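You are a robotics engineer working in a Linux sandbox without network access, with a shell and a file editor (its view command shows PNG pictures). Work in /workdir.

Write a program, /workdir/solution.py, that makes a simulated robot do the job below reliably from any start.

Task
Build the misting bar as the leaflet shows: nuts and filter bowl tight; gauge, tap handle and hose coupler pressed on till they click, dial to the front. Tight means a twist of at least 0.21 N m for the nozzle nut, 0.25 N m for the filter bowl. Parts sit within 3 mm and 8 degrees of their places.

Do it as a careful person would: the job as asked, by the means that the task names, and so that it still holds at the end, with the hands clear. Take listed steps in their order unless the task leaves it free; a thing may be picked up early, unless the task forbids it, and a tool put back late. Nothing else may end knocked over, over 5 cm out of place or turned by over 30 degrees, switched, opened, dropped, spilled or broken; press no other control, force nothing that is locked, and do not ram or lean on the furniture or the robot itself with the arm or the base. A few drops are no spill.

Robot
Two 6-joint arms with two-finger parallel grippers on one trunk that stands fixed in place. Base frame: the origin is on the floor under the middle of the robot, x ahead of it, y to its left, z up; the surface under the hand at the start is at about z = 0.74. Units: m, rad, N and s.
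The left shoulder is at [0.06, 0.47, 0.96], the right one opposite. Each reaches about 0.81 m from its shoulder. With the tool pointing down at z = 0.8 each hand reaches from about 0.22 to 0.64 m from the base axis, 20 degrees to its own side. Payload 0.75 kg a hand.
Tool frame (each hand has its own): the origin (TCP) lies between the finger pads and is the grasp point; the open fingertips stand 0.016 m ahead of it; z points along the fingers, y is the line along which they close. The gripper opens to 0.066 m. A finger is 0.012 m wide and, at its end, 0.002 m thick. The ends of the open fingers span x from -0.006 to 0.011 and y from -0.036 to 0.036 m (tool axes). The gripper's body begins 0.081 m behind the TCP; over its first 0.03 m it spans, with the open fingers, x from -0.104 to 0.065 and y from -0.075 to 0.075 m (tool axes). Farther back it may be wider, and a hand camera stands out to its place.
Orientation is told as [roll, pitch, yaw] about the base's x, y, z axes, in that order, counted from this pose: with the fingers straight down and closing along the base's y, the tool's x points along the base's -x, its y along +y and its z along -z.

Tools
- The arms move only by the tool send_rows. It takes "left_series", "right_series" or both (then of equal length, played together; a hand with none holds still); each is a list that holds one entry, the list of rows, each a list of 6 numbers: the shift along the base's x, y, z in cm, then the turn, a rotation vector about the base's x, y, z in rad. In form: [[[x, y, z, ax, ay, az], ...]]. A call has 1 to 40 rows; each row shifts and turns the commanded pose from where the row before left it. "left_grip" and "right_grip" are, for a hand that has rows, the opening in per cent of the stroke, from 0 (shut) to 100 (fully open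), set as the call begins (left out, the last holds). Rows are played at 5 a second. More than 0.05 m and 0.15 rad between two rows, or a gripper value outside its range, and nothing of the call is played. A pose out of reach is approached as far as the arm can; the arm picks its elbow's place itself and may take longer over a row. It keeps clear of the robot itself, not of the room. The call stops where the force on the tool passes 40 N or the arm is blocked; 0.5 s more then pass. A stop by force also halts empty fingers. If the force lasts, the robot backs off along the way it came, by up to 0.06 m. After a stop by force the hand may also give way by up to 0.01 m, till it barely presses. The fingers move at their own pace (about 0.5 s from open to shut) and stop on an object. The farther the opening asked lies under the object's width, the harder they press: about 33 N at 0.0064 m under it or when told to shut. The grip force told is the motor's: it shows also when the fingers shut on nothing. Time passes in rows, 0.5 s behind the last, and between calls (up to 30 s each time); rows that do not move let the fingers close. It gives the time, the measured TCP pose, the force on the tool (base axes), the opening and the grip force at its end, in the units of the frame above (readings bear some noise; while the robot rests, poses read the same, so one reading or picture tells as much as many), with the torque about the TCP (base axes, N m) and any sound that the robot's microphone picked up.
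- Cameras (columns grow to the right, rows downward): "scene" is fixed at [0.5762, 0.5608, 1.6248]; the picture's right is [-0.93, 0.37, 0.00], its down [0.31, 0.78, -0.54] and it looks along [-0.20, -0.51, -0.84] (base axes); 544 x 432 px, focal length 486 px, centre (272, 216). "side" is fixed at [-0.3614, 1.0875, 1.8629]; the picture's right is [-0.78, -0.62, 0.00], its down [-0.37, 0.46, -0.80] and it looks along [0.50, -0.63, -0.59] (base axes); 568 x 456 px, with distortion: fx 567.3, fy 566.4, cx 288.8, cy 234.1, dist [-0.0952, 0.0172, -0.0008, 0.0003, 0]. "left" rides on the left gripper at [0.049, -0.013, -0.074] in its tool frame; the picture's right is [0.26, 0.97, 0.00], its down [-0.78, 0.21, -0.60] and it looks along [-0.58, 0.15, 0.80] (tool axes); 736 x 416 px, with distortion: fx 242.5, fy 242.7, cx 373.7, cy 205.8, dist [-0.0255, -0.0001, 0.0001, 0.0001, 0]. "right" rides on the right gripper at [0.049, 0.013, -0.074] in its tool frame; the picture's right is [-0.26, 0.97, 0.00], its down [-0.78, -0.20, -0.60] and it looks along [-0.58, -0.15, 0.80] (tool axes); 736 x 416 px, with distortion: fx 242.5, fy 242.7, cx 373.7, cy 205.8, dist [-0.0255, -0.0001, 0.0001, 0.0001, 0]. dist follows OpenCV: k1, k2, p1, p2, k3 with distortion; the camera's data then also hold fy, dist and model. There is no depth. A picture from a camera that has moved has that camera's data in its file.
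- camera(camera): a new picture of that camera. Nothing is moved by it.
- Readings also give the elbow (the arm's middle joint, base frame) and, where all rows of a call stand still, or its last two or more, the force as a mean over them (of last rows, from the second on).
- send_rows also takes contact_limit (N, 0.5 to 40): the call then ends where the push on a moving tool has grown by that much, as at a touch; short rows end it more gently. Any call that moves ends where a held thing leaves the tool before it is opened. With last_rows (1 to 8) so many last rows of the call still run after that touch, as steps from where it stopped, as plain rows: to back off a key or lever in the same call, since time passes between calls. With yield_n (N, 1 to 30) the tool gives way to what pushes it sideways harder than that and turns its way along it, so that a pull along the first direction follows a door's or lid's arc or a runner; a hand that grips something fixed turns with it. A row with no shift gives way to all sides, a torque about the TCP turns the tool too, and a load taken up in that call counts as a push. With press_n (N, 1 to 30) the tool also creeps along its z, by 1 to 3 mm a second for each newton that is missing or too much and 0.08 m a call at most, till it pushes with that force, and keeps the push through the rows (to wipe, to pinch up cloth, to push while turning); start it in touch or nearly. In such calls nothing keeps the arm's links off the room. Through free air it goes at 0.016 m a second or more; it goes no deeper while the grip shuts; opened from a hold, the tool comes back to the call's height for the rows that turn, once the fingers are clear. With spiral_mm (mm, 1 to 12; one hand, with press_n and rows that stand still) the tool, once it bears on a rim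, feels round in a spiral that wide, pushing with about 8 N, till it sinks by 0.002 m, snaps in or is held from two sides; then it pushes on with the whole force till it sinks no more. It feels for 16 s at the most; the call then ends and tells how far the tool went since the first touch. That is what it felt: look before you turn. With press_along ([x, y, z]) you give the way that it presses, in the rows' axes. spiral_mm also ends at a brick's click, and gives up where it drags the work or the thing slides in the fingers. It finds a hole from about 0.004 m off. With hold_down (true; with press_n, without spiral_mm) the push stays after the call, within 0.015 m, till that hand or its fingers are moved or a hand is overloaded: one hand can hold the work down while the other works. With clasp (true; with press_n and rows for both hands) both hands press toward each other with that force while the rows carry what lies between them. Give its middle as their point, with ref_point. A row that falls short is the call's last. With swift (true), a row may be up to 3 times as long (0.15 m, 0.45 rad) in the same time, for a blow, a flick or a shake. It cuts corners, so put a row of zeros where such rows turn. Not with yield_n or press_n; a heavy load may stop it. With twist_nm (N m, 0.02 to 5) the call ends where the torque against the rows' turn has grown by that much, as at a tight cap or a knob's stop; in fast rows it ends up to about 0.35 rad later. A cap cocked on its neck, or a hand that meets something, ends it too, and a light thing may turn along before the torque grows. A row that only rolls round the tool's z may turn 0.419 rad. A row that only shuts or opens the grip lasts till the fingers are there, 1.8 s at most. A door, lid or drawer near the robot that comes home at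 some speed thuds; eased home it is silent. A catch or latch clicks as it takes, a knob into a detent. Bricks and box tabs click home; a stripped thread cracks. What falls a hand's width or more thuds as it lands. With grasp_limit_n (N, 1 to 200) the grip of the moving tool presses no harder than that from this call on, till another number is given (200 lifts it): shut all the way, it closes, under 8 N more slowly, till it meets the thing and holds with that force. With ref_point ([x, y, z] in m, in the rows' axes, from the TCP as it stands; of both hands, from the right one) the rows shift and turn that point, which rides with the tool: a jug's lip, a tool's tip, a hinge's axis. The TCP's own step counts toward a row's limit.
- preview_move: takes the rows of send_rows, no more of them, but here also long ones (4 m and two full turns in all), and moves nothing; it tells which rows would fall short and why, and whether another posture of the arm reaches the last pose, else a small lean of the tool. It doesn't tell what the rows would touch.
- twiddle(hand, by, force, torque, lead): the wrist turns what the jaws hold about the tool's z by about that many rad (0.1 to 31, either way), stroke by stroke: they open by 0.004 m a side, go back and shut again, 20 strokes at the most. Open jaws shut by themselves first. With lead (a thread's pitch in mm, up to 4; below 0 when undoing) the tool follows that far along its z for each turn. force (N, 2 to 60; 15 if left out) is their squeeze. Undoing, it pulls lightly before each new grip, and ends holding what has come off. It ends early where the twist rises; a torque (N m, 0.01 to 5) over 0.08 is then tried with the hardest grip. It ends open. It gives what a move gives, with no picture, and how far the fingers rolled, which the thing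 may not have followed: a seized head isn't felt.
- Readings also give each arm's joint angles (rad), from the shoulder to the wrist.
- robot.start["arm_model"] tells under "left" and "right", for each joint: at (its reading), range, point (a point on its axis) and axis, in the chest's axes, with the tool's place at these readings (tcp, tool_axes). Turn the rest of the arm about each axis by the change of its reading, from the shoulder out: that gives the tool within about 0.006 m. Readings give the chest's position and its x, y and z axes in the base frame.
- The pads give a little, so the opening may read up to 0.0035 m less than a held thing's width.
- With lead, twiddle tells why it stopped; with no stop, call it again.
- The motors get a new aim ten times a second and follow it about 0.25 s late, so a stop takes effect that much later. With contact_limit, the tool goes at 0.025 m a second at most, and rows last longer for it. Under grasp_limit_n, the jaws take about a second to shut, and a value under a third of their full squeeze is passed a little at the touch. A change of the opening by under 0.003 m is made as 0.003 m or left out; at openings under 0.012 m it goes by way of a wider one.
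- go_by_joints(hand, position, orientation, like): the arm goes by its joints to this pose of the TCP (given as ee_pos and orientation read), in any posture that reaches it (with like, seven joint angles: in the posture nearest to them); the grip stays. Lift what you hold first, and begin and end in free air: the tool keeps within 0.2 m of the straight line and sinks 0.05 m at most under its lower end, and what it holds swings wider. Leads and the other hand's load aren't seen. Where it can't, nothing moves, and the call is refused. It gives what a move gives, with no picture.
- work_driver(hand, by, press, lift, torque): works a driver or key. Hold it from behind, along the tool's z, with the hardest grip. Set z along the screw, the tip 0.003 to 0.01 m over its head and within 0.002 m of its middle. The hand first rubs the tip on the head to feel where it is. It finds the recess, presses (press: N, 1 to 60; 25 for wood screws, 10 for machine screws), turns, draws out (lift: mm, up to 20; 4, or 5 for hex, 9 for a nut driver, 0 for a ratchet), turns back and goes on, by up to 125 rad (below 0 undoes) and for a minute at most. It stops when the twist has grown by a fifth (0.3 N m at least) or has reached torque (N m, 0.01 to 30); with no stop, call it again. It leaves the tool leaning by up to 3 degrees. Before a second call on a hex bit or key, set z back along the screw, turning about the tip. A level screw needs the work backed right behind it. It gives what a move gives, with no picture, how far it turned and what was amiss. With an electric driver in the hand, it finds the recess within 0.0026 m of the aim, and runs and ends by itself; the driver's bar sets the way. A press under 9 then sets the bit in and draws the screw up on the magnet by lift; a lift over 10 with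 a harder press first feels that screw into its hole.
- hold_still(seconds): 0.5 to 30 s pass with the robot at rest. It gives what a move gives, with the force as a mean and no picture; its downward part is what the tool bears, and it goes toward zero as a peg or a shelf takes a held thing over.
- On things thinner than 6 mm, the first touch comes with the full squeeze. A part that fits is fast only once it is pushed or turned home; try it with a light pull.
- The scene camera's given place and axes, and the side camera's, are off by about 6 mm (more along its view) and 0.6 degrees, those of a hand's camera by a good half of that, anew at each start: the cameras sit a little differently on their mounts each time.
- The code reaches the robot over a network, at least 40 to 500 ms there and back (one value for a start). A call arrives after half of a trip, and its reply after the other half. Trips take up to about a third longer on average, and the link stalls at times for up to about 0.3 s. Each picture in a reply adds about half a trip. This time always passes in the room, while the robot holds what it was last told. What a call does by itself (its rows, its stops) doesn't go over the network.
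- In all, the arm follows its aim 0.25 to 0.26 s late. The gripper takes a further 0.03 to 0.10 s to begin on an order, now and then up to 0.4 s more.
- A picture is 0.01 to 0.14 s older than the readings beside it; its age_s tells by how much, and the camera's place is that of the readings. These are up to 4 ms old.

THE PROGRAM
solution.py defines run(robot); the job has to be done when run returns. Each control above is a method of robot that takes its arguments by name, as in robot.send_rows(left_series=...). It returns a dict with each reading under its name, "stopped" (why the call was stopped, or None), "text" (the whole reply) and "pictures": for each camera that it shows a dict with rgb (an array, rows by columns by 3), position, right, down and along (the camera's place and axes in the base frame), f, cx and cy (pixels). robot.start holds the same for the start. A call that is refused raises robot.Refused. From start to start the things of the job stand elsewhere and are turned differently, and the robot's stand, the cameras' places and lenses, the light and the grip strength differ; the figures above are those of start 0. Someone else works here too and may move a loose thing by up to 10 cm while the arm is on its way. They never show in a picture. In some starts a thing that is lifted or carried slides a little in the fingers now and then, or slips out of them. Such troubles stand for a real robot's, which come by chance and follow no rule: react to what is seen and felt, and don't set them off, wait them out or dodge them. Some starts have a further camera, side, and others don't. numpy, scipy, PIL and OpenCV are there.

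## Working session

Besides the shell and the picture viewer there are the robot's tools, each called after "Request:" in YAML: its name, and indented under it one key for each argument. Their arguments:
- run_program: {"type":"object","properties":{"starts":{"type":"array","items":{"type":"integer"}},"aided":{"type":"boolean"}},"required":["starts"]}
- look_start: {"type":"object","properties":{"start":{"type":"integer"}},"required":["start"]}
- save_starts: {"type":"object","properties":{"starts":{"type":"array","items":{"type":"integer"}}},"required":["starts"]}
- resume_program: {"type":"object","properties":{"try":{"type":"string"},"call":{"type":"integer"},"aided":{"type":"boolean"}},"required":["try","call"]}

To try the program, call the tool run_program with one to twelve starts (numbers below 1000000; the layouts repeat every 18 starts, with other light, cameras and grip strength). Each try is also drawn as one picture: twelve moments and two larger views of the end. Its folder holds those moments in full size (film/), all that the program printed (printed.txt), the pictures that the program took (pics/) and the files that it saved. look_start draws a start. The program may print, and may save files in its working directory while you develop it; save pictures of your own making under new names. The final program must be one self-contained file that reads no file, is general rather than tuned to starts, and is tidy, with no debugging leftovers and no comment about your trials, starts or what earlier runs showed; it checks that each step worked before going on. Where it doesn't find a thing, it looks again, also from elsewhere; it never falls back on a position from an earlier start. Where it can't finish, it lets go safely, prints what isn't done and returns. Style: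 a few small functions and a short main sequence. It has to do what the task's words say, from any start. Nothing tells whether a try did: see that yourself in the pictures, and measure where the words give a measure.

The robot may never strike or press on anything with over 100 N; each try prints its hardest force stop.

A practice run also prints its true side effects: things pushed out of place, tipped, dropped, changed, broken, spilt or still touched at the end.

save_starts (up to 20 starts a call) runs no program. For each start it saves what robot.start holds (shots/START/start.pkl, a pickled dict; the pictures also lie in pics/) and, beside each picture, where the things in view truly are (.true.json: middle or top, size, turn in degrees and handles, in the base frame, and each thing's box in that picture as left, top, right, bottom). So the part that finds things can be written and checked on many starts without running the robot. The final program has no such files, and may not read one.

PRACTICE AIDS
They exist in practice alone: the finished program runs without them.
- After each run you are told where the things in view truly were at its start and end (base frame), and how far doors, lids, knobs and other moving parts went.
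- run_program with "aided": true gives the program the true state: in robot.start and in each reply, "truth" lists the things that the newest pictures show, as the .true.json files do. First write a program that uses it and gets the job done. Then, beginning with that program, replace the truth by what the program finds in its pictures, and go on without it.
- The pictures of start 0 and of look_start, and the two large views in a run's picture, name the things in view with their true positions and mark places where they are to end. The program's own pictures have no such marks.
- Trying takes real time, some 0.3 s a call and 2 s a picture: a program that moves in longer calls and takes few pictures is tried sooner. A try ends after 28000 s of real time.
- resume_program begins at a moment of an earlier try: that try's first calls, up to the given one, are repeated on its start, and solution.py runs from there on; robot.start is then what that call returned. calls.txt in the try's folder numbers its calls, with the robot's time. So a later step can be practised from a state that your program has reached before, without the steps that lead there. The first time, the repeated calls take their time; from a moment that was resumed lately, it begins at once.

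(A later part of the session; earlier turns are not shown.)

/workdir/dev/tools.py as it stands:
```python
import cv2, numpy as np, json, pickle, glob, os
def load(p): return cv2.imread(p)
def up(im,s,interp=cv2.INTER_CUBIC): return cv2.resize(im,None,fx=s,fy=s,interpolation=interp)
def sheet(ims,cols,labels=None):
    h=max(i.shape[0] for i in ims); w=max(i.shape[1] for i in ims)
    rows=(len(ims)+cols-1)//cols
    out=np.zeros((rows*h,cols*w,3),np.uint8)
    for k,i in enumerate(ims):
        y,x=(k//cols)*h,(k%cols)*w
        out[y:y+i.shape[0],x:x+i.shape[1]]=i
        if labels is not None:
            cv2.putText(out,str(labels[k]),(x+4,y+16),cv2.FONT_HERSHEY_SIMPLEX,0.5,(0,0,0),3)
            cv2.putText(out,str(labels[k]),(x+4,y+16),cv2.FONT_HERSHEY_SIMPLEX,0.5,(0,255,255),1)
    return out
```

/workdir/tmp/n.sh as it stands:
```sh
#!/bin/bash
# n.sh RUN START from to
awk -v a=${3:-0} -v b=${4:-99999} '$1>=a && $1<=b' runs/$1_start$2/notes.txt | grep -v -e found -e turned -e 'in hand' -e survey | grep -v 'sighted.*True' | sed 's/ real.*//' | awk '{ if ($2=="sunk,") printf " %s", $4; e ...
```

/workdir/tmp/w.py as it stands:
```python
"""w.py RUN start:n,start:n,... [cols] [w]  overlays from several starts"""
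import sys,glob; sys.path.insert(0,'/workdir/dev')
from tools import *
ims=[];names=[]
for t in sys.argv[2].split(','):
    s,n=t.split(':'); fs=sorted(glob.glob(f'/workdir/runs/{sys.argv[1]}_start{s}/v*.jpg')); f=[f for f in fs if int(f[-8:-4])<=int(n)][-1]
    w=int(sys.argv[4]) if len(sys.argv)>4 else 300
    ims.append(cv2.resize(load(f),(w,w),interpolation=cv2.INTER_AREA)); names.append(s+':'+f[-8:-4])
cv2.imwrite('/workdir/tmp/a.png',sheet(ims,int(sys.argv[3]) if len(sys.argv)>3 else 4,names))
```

View /workdir/tmp/a.png

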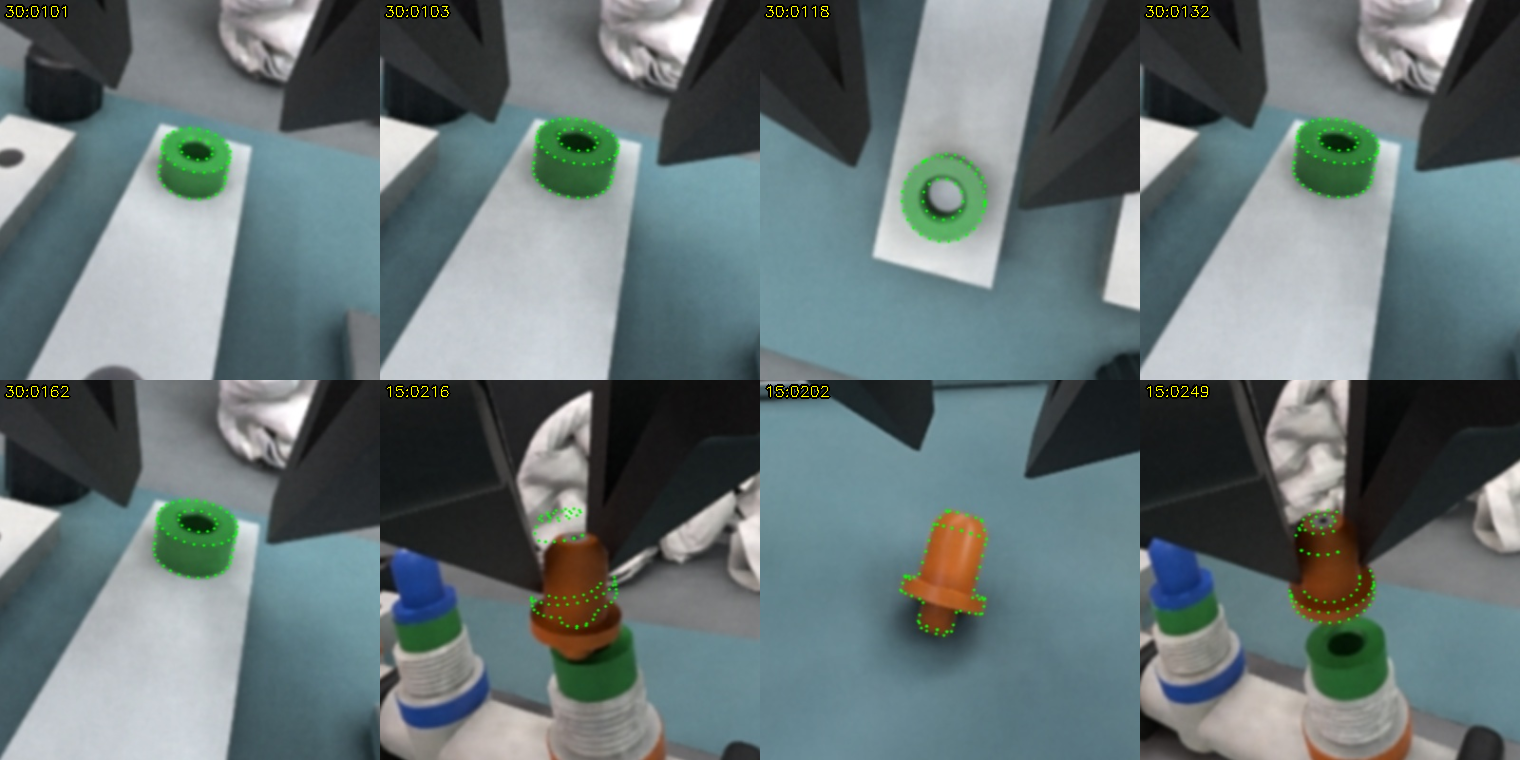

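```bash
cd /workdir; awk '$1>=202 && $1<=268' runs/027_start15/trace.txt | grep -v -e 'look bar' | cut -c1-150; cat tmp/ih.py
```

```text
202    fit orange nozzle share 0.65 gain 0.96 good 0.96 [-1.1 1.0 -0.5] [-2 -5 -1]
202 ## orange nozzle direct right cost 1.0 lean 42 w [12.9] [-167.2 4.5 1.8] tilt 42 dir -40 yaw -40 -> [-2.0 96.0 62.6] tilt 0 dir -84 yaw 45
203 l 27  e [3.7 -3.8 2.6] [-25 -19 -25] z 267.9 w 65.8 F [-1.6 -0.8 -1.2] T [0.06 -0.05 0.00] 
204 r 27  e [1.0 0.6 2.5] [-4 3 -11] z 57.3 w 28.1 F [-0.4 -0.7 1.1] T [-0.09 0.01 -0.01] 
205    fit orange nozzle share 0.71 gain 0.94 good 0.95 [0.3 -0.2 0.1] [1 1 3]
206 r 3  e [-1.0 -0.8 -1.0] [-1 5 -5] z 35.8 w 28.1 F [-0.3 0.6 1.4] T [-0.10 0.04 0.02] 
207 r 1  e [-0.7 -0.4 -0.8] [0 3 -4] z 35.6 w 28.1 F [1.0 0.7 0.3] T [0.05 -0.05 -0.02] 
208    fit orange nozzle share 0.78 gain 0.93 good 0.94 [-0.2 -0.0 0.2] [-3 -3 4]
209 r 3  e [0.4 1.4 1.7] [5 1 1] z 21.1 w 28.1 F [-1.2 -0.7 0.2] T [-0.04 0.06 -0.02] 
210 r 1  e [-0.4 -0.2 -0.1] [3 0 1] z 22.9 w 28.1 F [-1.0 -2.2 -0.2] T [0.06 -0.04 0.02] 
211 r 2  e [0.2 0.6 0.9] [1 4 0] z 13.9 w 28.1 F [0.0 -0.2 1.0] T [-0.06 0.04 0.02] 
212 r 2  e [1.9 1.7 3.0] [3 -5 -2] z 11.8 w 11.7 F [-1.1 -1.2 0.7] T [0.03 -0.08 0.01] 
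213 r 4  e [0.1 -0.1 1.7] [0 0 -5] z 45.1 w 11.7 F [-0.1 0.3 -2.8] T [0.02 -0.06 0.01] 
214 r 24  e [0.7 0.2 1.2] [-1 -7 -5] z 93.9 w 11.7 F [0.4 0.2 0.5] T [-0.05 0.11 0.01] 
215 r 1  e [0.6 0.2 0.4] [-1 -8 -3] z 90.8 w 11.7 F [0.6 0.0 1.2] T [-0.04 0.09 0.00] 
216    fit orange nozzle share 0.04 gain 0.56 good 0.69 [-0.1 0.1 -0.1] [0 0 -0]
216    fit orange nozzle share 0.04 gain 0.56 good 0.69 [-0.1 0.1 -0.1] [-0 1 0]
216    fit orange nozzle share 0.04 gain 0.56 good 0.69 [-0.1 0.1 -0.1] [-1 2 0]
216 ## SETBACK the orange nozzle does not show in the hand as it was taken
217 r 3  e [0.6 0.6 1.6] [-0 -9 -3] z 89.2 w 11.7 F [0.3 0.1 1.2] T [-0.03 0.08 0.01] 
218 r 26  e [-2.6 1.3 0.6] [4 8 -2] z 46.2 w 11.7 F [-0.5 0.3 0.6] T [-0.05 0.04 -0.01] 
219 r 3  e [-1.6 0.8 0.4] [6 8 -3] z 31.4 w 11.7 F [0.7 -0.5 1.3] T [-0.10 0.00 0.04] 
220 r 1  e [-1.0 1.3 1.7] [5 6 1] z 30.1 w 11.7 F [2.3 2.9 -1.1] T [0.02 -0.05 0.00] 
221 r 1  e [0.3 0.3 -0.5] [3 -1 -0] z 32.3 w 11.7 F [0.4 0.2 -1.4] T [0.05 -0.05 -0.03] 
222 r 3  e [0.0 0.4 -0.2] [1 1 0] z 29.3 w 11.7 F [0.5 0.4 1.0] T [-0.07 0.07 -0.01] 
223 r 3  e [-0.7 0.5 -0.7] [1 5 1] z 27.0 w 11.7 F [-1.5 -1.5 0.8] T [0.02 0.05 -0.02] 
224 r 3  e [-2.1 -1.4 -1.3] [-6 10 0] z 24.9 w 11.6 F [-0.9 -0.7 1.1] T [-0.08 0.02 0.01] 
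225 r 3  e [0.6 0.9 0.4] [2 -1 -1] z 20.4 w 11.6 F [0.2 0.3 0.7] T [0.02 -0.03 -0.01] 
226 r 3  e [-0.0 0.1 0.3] [-1 1 4] z 17.8 w 11.6 F [-1.8 -2.3 0.9] T [-0.07 0.01 -0.03] 
227 r 3  e [0.0 -0.2 0.0] [-1 2 -3] z 15.3 w 11.6 F [-2.5 -2.9 0.8] T [0.04 -0.02 0.01] 
228 r 3  e [0.8 0.5 0.8] [5 -2 2] z 11.8 w 11.6 F [-2.4 -3.4 1.1] T [0.01 -0.02 0.04] 
229 r 2  e [-0.4 -0.7 1.0] [-3 2 1] z 11.6 w 23.6 F [-1.0 -0.7 0.6] T [-0.09 0.02 -0.01] 
230 r 5  e [0.1 0.6 1.6] [4 -1 1] z 55.0 w 23.6 F [0.7 0.5 -2.4] T [0.06 -0.08 -0.02] 
231 r 19  e [-0.8 0.5 0.8] [-3 -7 5] z 169.4 w 66.0 F [1.2 0.8 0.5] T [0.02 0.02 0.00] 
233 r 16  e [0.3 0.8 -3.0] [-2 3 -2] z 173.3 w 66.0 F [-1.5 -3.0 -1.1] T [0.07 -0.05 0.02] 
234    fit orange nozzle share 0.00 gain -0.80 good 0.00 [-0.0 -0.0 0.0] [-0 0 -0]
234 ##    sighted 0.00 0.0 [-0.0 -0.0 0.0 -0.0 0.0 -0.0] z [62.1]
234 ## found orange nozzle 206 [-172.5 8.2 1.9] tilt 43 dir -53 yaw 127
234 ## orange nozzle direct right cost 1.4 lean 34 w [12.9] [-172.5 8.2 1.9] tilt 43 dir -53 yaw -53 -> [-0.6 96.9 62.6] tilt 0 dir -85 yaw 45
235 r 13  e [0.7 0.3 -0.1] [2 -2 -6] z 59.3 w 28.1 F [0.6 0.4 1.4] T [-0.06 0.04 -0.01] 
236    fit orange nozzle share 0.71 gain 0.94 good 0.95 [-0.3 0.0 0.1] [-1 -0 8]
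237 r 3  e [1.3 1.4 1.1] [7 -7 2] z 33.4 w 28.1 F [-0.6 -2.0 1.5] T [-0.07 0.00 0.01] 
238 r 1  e [-0.8 -0.0 1.1] [2 2 -1] z 33.4 w 28.1 F [3.1 1.1 -2.2] T [-0.03 0.01 0.03] 
239    fit orange nozzle share 0.75 gain 0.93 good 0.93 [0.0 0.0 0.2] [-5 -4 0]
240 r 1  e [0.4 1.6 0.6] [4 -4 -3] z 22.1 w 28.1 F [-1.0 -1.1 0.8] T [-0.03 0.10 0.04] 
241 r 1  e [-2.0 -1.5 -1.3] [-3 3 -1] z 24.0 w 28.1 F [-0.6 -1.5 -0.8] T [-0.02 0.02 -0.04] 
242 r 1  e [-0.5 -0.9 0.0] [-3 3 -2] z 22.7 w 28.1 F [3.0 3.6 -1.7] T [-0.08 0.07 0.01] 
243 r 2  e [-0.1 -0.6 0.5] [-3 2 5] z 14.3 w 28.1 F [-0.4 0.1 0.6] T [0.04 -0.04 0.00] 
244 r 2  e [0.1 -0.7 0.7] [-3 2 3] z 14.1 w 11.7 F [-0.0 -0.4 3.3] T [-0.05 0.08 0.05] 
245 r 4  e [-0.6 -0.1 0.0] [4 1 5] z 49.1 w 11.7 F [0.3 1.5 -2.2] T [0.07 -0.03 0.02] 
246 r 26  e [1.3 -0.6 -0.5] [-2 -8 -9] z 97.3 w 11.7 F [-0.7 -0.4 1.5] T [-0.06 0.09 -0.01] 
247 r 1  e [1.6 -0.5 -0.1] [-2 -6 -8] z 92.9 w 11.7 F [0.3 -0.6 1.3] T [-0.01 0.07 0.02] 
248 r 1  e [-0.7 -0.8 -1.7] [-8 -0 0] z 94.4 w 11.7 F [-4.4 -4.8 -0.6] T [0.09 -0.02 0.02] 
249    fit orange nozzle share 0.38 gain 0.85 good 0.87 [-0.7 -0.9 -1.2] [0 -2 -0]
249    fit orange nozzle share 0.49 gain 0.85 good 0.86 [-0.2 -0.4 -0.4] [95 -95 -1]
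249    fit orange nozzle share 0.50 gain 0.85 good 0.86 [-0.2 -0.4 -0.4] [95 -95 -1]
249 ##    in hand 0.50 [0.6 -0.1 0.1 -0.4 -133.8 0.0]
249 ## SETBACK the orange nozzle has turned in the hand
250 r 3  e [-0.8 -1.1 -1.8] [-8 -0 0] z 94.4 w 11.7 F [-4.1 -4.3 0.4] T [0.05 -0.02 0.01] 
251 r 27  e [-1.2 0.0 -0.1] [-0 6 -1] z 49.2 w 11.7 F [0.0 0.4 1.7] T [-0.07 0.02 0.00] 
252 r 3  e [-2.1 0.3 -0.6] [2 8 5] z 34.8 w 11.7 F [0.8 0.4 1.2] T [-0.05 0.04 -0.02] 
253 r 1  e [-1.3 0.7 -0.0] [3 7 4] z 34.2 w 11.7 F [0.3 1.8 0.2] T [0.03 -0.06 -0.03] 
254 r 1  e [-0.3 -0.1 -1.7] [5 -1 3] z 35.9 w 11.7 F [-2.1 -2.2 0.9] T [-0.01 -0.06 0.01] 
255 r 3  e [-0.0 0.2 -0.2] [0 1 -2] z 31.6 w 11.7 F [0.3 0.3 0.9] T [-0.06 0.04 0.02] 
256 r 3  e [-0.7 -0.8 1.2] [-1 1 1] z 27.4 w 11.7 F [-1.3 -1.2 0.8] T [-0.04 0.06 0.04] 
257 r 3  e [-0.2 0.5 -0.2] [2 2 1] z 26.1 w 11.7 F [1.6 1.5 -0.1] T [-0.02 0.07 0.02] 
258 r 3  e [-1.4 -1.0 -1.7] [-3 8 4] z 24.8 w 11.7 F [-0.2 -0.5 1.3] T [-0.08 0.05 0.02] 
259 r 3  e [0.0 -0.6 -0.0] [-2 2 3] z 20.4 w 11.7 F [0.2 0.3 1.2] T [-0.05 0.05 0.05] 
260 r 3  e [0.0 -0.1 -0.2] [-2 2 1] z 17.8 w 11.7 F [-1.7 -1.9 1.1] T [-0.03 0.09 0.01] 
261 r 3  e [-0.0 -0.1 -0.7] [-1 2 3] z 15.5 w 11.7 F [-2.7 -2.8 0.9] T [-0.03 0.09 0.01] 
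262 r 3  e [-0.4 -0.4 -1.9] [-2 2 3] z 14.0 w 11.7 F [-2.8 -3.6 4.3] T [-0.04 0.11 0.04] 
263 r 2  e [-0.5 -0.3 0.7] [3 -0 2] z 11.4 w 23.6 F [-2.6 -2.6 1.4] T [0.05 -0.11 -0.01] 
264 r 5  e [0.2 0.8 0.9] [3 -1 -6] z 55.6 w 23.6 F [0.9 0.9 -2.5] T [0.05 -0.05 0.00] 
265 r 20  e [-0.3 -0.5 1.4] [-1 -10 5] z 168.8 w 66.0 F [1.7 3.9 0.4] T [0.02 0.05 -0.03] 
267 r 16  e [0.8 1.9 -1.5] [-2 1 -1] z 171.7 w 66.0 F [-2.0 -2.7 -1.0] T [0.05 -0.04 0.00] 
268    fit orange nozzle share 0.02 gain -0.79 good 0.01 [0.0 0.0 0.8] [-1 1 -0]
268 ##    sighted 0.00 0.0 [0.0 0.0 0.8 -0.8 0.7 -0.0] z [62.9]
268 ## found orange nozzle 263 [-174.4 -4.9 11.4] tilt 104 dir -36 yaw 144
268 ## orange nozzle detour right cost 5.7 lean 90 w [12.9] [-174.4 -4.9 11.4] tilt 104 dir -36 yaw -36 -> [-166.6 144.5 2.0] tilt 43 dir 40 yaw 40
import sys; sys.path.insert(0,'/workdir/dev')
from off import *
import re
def cases(name):
    E={e['n']:e for e in entries(name) if e['what']=='look'}; out=[]
    for l in open(rundir(name)+'/notes.txt'):
        if 'in hand' in l or 'show in the hand' in l:
            n=int(l.split()[0])
            if n in E: out.append((E[n],'SETBACK' in l))
    return out
if __name__=='__main__':
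  rows=[]; ims=[]; names=[]
  for name in sys.argv[1].split(','):
    for e,bad in cases(name):
        V=view_of(e); b=bench_of(e); tool=V.C@inv(e['mount']); 
        part=min(b.parts,key=lambda p:norm(p.middle-apply(tool,PINCH)))
        axes=np.kron(np.eye(2),tool[:3,:3])
        slid = axes @ spread([3 * MM, 0.7 * MM, 3 * MM], [0.02, 0.2, 0.03]) @ axes.T
        firm = axes @ spread([1.5 * MM, 0.7 * MM, 1.5 * MM], 0.012) @ axes.T
        got=[]; core.note_fit=lambda part,M,view,scene,share,gain,good: got.append((share,gain,good))
        fits=[b.check(part,[V],firm),b.check(part,[V],slid),b.check(part,[V],slid,(16,11,7,4,3,2))]
        k=max(range(3),key=lambda i:fits[i][1]+0.1*(i==0)); M=fits[k][0]
        d=offset(inv(tool)@M,inv(tool)@part.pose)
        print(name,e['n'],'BAD' if bad else '   ',part.kind.name[:13].ljust(13),k,'shown %.2f'%fits[k][1],' '.join('%.2f'%g[0] for g in got),'gain %.2f good %.2f'%got[k][1:],fmt(d[:3]),fmt(d[3:],n=0),flush=True)
        if fits[k][1]<float(sys.argv[2]) or bad:
            sc=nearby(b.scene(part),part.middle)
            ims.append(cv2.resize(picture_of(V,[V.edges(part.kind.shape.at(M),sc,0.02)[0]],2,(*V.pixels(apply(M,part.kind.middle)),80)),(260,260))); names.append('%s:%d %.2f'%(name[4:],e['n'],fits[k][1]))
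  if ims: cv2.imwrite('/workdir/tmp/a.png',sheet(ims[:30],6,names[:30]))
```

```bash
cd /workdir; for r in "77 80" "768 771" "858 863"; do set -- $r; awk -v a=$1 -v b=$2 '$1>=a && $1<=b' runs/027_start22/trace.txt | cut -c1-150; done; grep -h -B2 "not where it was seen" runs/027_start{24,29,8}/trace.txt | cut -c1-150;  grep -n "SETBACK" runs/027_start{24,29,8}/notes.txt; python tmp/w.py 027 22:79,22:770,22:860,22:862,22:779,22:883 3 380
```

```text
77    look bar 0.71 291 [-0.3 -0.1] [2.3] cam 0.60
77    fit tip strainer share 0.87 gain 0.86 good 0.90 [0.1 -0.1 0.9] [-2 -12 0]
77 ##    sighted 0.87 True [0.1 -0.1 0.9 -1.6 -11.8 0.0] z [40.8]
77 ## == STEP 2 tip strainer real 322 cpu 90
77 ## tip strainer direct left cost 0.2 lean 0 w [18.9] [-149.1 312.8 0.0] tilt 0 dir -37 yaw -45 -> [-0.5 95.7 42.0] tilt 0 dir 9 yaw -45
78 l 19  e [0.4 0.0 -0.4] [-0 2 -3] z 69.9 w 33.6 F [-0.6 1.0 1.4] T [0.05 0.09 0.01] 
79    look bar 0.70 174 [1.5 -0.3] [6.8] cam 0.55
79    fit tip strainer share 0.00 gain -0.91 good 0.03 [0.0 0.0 0.0] [0 0 0]
79 ## SETBACK the tip strainer is not where it was seen
80 l 3  e [0.7 -0.2 -0.1] [-2 2 0] z 69.6 w 33.6 F [0.3 -0.3 1.4] T [0.03 0.04 0.00] 
768    look bar 0.79 335 [-2.4 0.3] [6.7] cam 0.65
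768    fit gauge share 0.78 gain 0.60 good 0.84 [0.0 0.0 -2.0] [-2 -5 5]
768    fit gauge share 0.78 gain 0.60 good 0.84 [0.0 0.0 -0.1] [-2 -5 5]
768 ##    sighted 0.78 True [0.0 0.0 -0.1 -1.8 -5.1 5.4] z [42.0]
768 ## == STEP 16 tap handle real 2010 cpu 309
768 ## tap handle detour right cost 7.3 lean 57 w [43.3] [-109.9 -312.1 10.1] tilt 104 dir -83 yaw 97 -> [-159.5 -147.2 1.5] tilt 14 dir -100 yaw 80
769 r 34  e [-2.2 0.3 -0.0] [-12 7 -5] z 39.8 w 58.0 F [-1.6 0.2 1.5] T [0.06 0.05 0.04] 
770    look bar 0.74 80 [-1.6 0.5] [5.6] cam 0.59
770    fit tap handle share 0.32 gain 0.01 good 0.34 [-0.4 0.4 -0.1] [-5 3 5]
770 ## SETBACK the tap handle is not where it was seen
771 r 3  e [-2.8 0.5 -0.0] [-10 7 -5] z 39.5 w 58.0 F [-1.8 0.2 1.4] T [0.07 0.04 0.07] 
858    look bar 0.91 144 [-2.2 0.3] [6.3] cam 0.61
858 ## found hose coupler 423 [-104.8 -382.2 0.0] tilt 0 dir 105 yaw -0
858 ## hose coupler direct right cost 0.0 lean 0 w [28.0] [-104.8 -382.2 0.0] tilt 0 dir 105 yaw 15 -> [-0.8 -214.5 46.0] tilt 0 dir 23 yaw 45
859 r 20  e [-0.8 -0.2 -0.1] [1 3 3] z 60.1 w 42.9 F [-0.1 -0.5 1.0] T [0.05 0.10 0.01] 
860    look bar 0.00 0 [-2.2 0.3] [6.3] cam 0.38
860    fit hose coupler share 0.56 gain -0.07 good 0.73 [1.4 2.0 -0.0] [-0 -10 -0]
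861 r 3  e [-0.4 0.6 -0.3] [2 -4 3] z 35.5 w 42.9 F [0.5 0.0 1.3] T [0.02 0.06 -0.01] 
862    look bar 0.00 0 [-2.2 0.3] [6.3] cam 0.43
862    fit hose coupler share 0.45 gain -0.09 good 0.69 [-0.0 -0.1 0.1] [-1 -2 -0]
862 ## SETBACK the hose coupler is not where it was seen
863 r 3  e [0.1 0.7 0.1] [1 -4 1] z 35.1 w 42.9 F [0.8 -0.4 1.4] T [0.02 0.07 0.00] 
115    look bar 0.67 358 [0.4 0.2] [1.0] cam 0.67
115    fit tip strainer share 0.25 gain 0.26 good 0.94 [0.2 0.1 -0.0] [-0 -1 7]
115 ## SETBACK the tip strainer is not where it was seen
--
124    look bar 0.67 402 [0.0 0.1] [-0.3] cam 0.69
124    fit tip strainer share 0.21 gain 0.37 good 0.93 [0.2 -0.3 -0.0] [-0 1 15]
124 ## SETBACK the tip strainer is not where it was seen
--
759    look bar 0.46 84 [-2.2 1.1] [5.2] cam 0.63
759    fit sealing ring share 0.25 gain 0.69 good 0.80 [-0.7 0.3 0.0] [10 11 0]
759 ## SETBACK the sealing ring is not where it was seen
--
51    look bar 0.96 46 [-0.5 0.2] [0.7] cam 0.69
51    fit tip strainer share 0.00 gain -0.96 good 0.03 [0.0 0.0 0.0] [0 0 0]
51 ## SETBACK the tip strainer is not where it was seen
--
573    look bar 0.57 113 [8.0 -2.4] [19.1] cam 0.43
573    fit sealing ring share 0.03 gain -0.08 good 0.14 [-0.1 0.1 -0.0] [3 1 -0]
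573 ## SETBACK the sealing ring is not where it was seen
runs/027_start24/notes.txt:38:104 SETBACK the left arm was stopped: stopped in row 12 (left hand): the held thing left the tool; the commanded pose is now the measured one
runs/027_start24/notes.txt:42:115 SETBACK the tip strainer is not where it was seen
runs/027_start24/notes.txt:46:124 SETBACK the tip strainer is not where it was seen
runs/027_start24/notes.txt:75:243 SETBACK the left arm was stopped: stopped in row 6 (left hand): the held thing left the tool; the commanded pose is now the measured one
runs/027_start24/notes.txt:144:741 SETBACK the sealing ring does not sit in its place
runs/027_start24/notes.txt:147:748 SETBACK the sealing ring cannot be reached
runs/027_start24/notes.txt:151:759 SETBACK the sealing ring is not where it was seen
runs/027_start24/notes.txt:154:766 SETBACK the sealing ring cannot be reached
runs/027_start24/notes.txt:157:773 SETBACK the sealing ring cannot be reached
runs/027_start29/notes.txt:29:51 SETBACK the tip strainer is not where it was seen
runs/027_start29/notes.txt:68:242 SETBACK the left arm was stopped: stopped in row 5 (left hand): the held thing left the tool; the commanded pose is now the measured one
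runs/027_start29/notes.txt:112:554 SETBACK the left hand does not get to its place
runs/027_start29/notes.txt:117:589 SETBACK the left hand does not get to its place
runs/027_start29/notes.txt:120:599 SETBACK the left hand does not get to its place
runs/027_start29/notes.txt:124:624 SETBACK the left hand does not get to its place
runs/027_start29/notes.txt:127:639 SETBACK the left hand does not get to its place
runs/027_start29/notes.txt:130:649 SETBACK the left hand does not get to its place
runs/027_start29/notes.txt:133:659 SETBACK the left hand does not get to its place
runs/027_start8/notes.txt:114:573 SETBACK the sealing ring is not where it was seen
runs/027_start8/notes.txt:117:588 SETBACK the right arm was stopped: stopped in row 1 (right hand): the force on the tool passed its limit at 40 N (the readings are from after the stop); the commanded pose is now the measured one
runs/027_start8/notes.txt:125:619 SETBACK the sealing ring does not sit in its place
runs/027_start8/notes.txt:132:651 SETBACK the sealing ring cannot be reached
runs/027_start8/notes.txt:137:684 SETBACK the sealing ring cannot be reached
runs/027_start8/notes.txt:142:717 SETBACK the sealing ring cannot be reached
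runs/027_start8/notes.txt:147:750 SETBACK the sealing ring cannot be reached
runs/027_start8/notes.txt:151:791 SETBACK no sealing ring is to be seen
runs/027_start8/notes.txt:154:817 SETBACK the sealing ring cannot be reached
```

View /workdir/tmp/a.png

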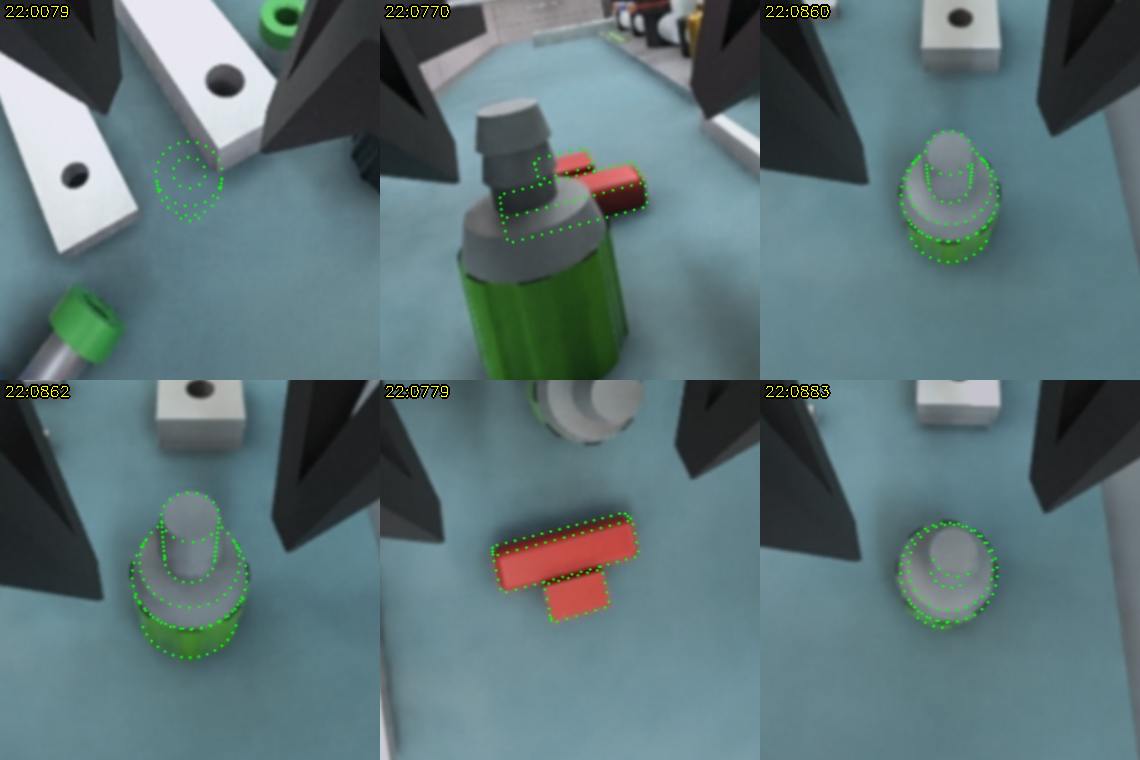

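```bash
cd /workdir; tmp/n.sh 027 24 90 140; python tmp/w.py 027 24:115,24:124,24:133,24:135,24:759,8:573 3 380;  awk '$1>=130 && $1<=136' runs/027_start24/trace.txt | grep fit
```

```text
 [-0.8]
95 tip strainer direct left cost 2.1 lean 42 w [18.9] [-96.9 261.4 5.9] tilt 80 dir -102 yaw -102 -> [-0.0 38.3 42.0] tilt 0 dir 31 yaw -60
104 SETBACK the left arm was stopped: stopped in row 12 (left hand): the held thing left the tool; the commanded pose is now the measured one
111    sighted 0.00 0.0 [0.1 -0.1 4.1 2.8 4.4 -0.0] z [44.0]
111 tip strainer direct left cost 2.5 lean 57 w [18.9] [-59.6 181.5 3.8] tilt 53 dir 6 yaw 6 -> [-0.5 37.8 42.0] tilt 0 dir 29 yaw -0
115 SETBACK the tip strainer is not where it was seen
122    sighted 0.00 0.0 [0.0 -0.0 4.4 6.7 1.3 0.0] z [44.3]
122 tip strainer direct left cost 2.4 lean 50 w [18.9] [-58.9 181.7 3.6] tilt 51 dir 6 yaw 6 -> [-0.3 38.1 42.0] tilt 0 dir 20 yaw -0
124 SETBACK the tip strainer is not where it was seen
131    sighted 0.00 0.0 [0.1 -0.1 4.5 7.9 0.3 0.0] z [44.4]
131 tip strainer direct left cost 2.2 lean 50 w [18.9] [-58.9 181.6 3.5] tilt 50 dir 5 yaw -175 -> [-1.5 38.6 42.0] tilt 0 dir 11 yaw 180
131    fit tip strainer share 0.09 gain -0.75 good 0.05 [0.1 -0.1 4.5] [8 0 0]
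134    fit tip strainer share 0.73 gain 0.69 good 0.90 [1.1 -0.9 -0.2] [-1 -5 59]
136    fit tip strainer share 0.53 gain 0.71 good 0.89 [0.0 0.4 -0.1] [0 -1 -11]
```

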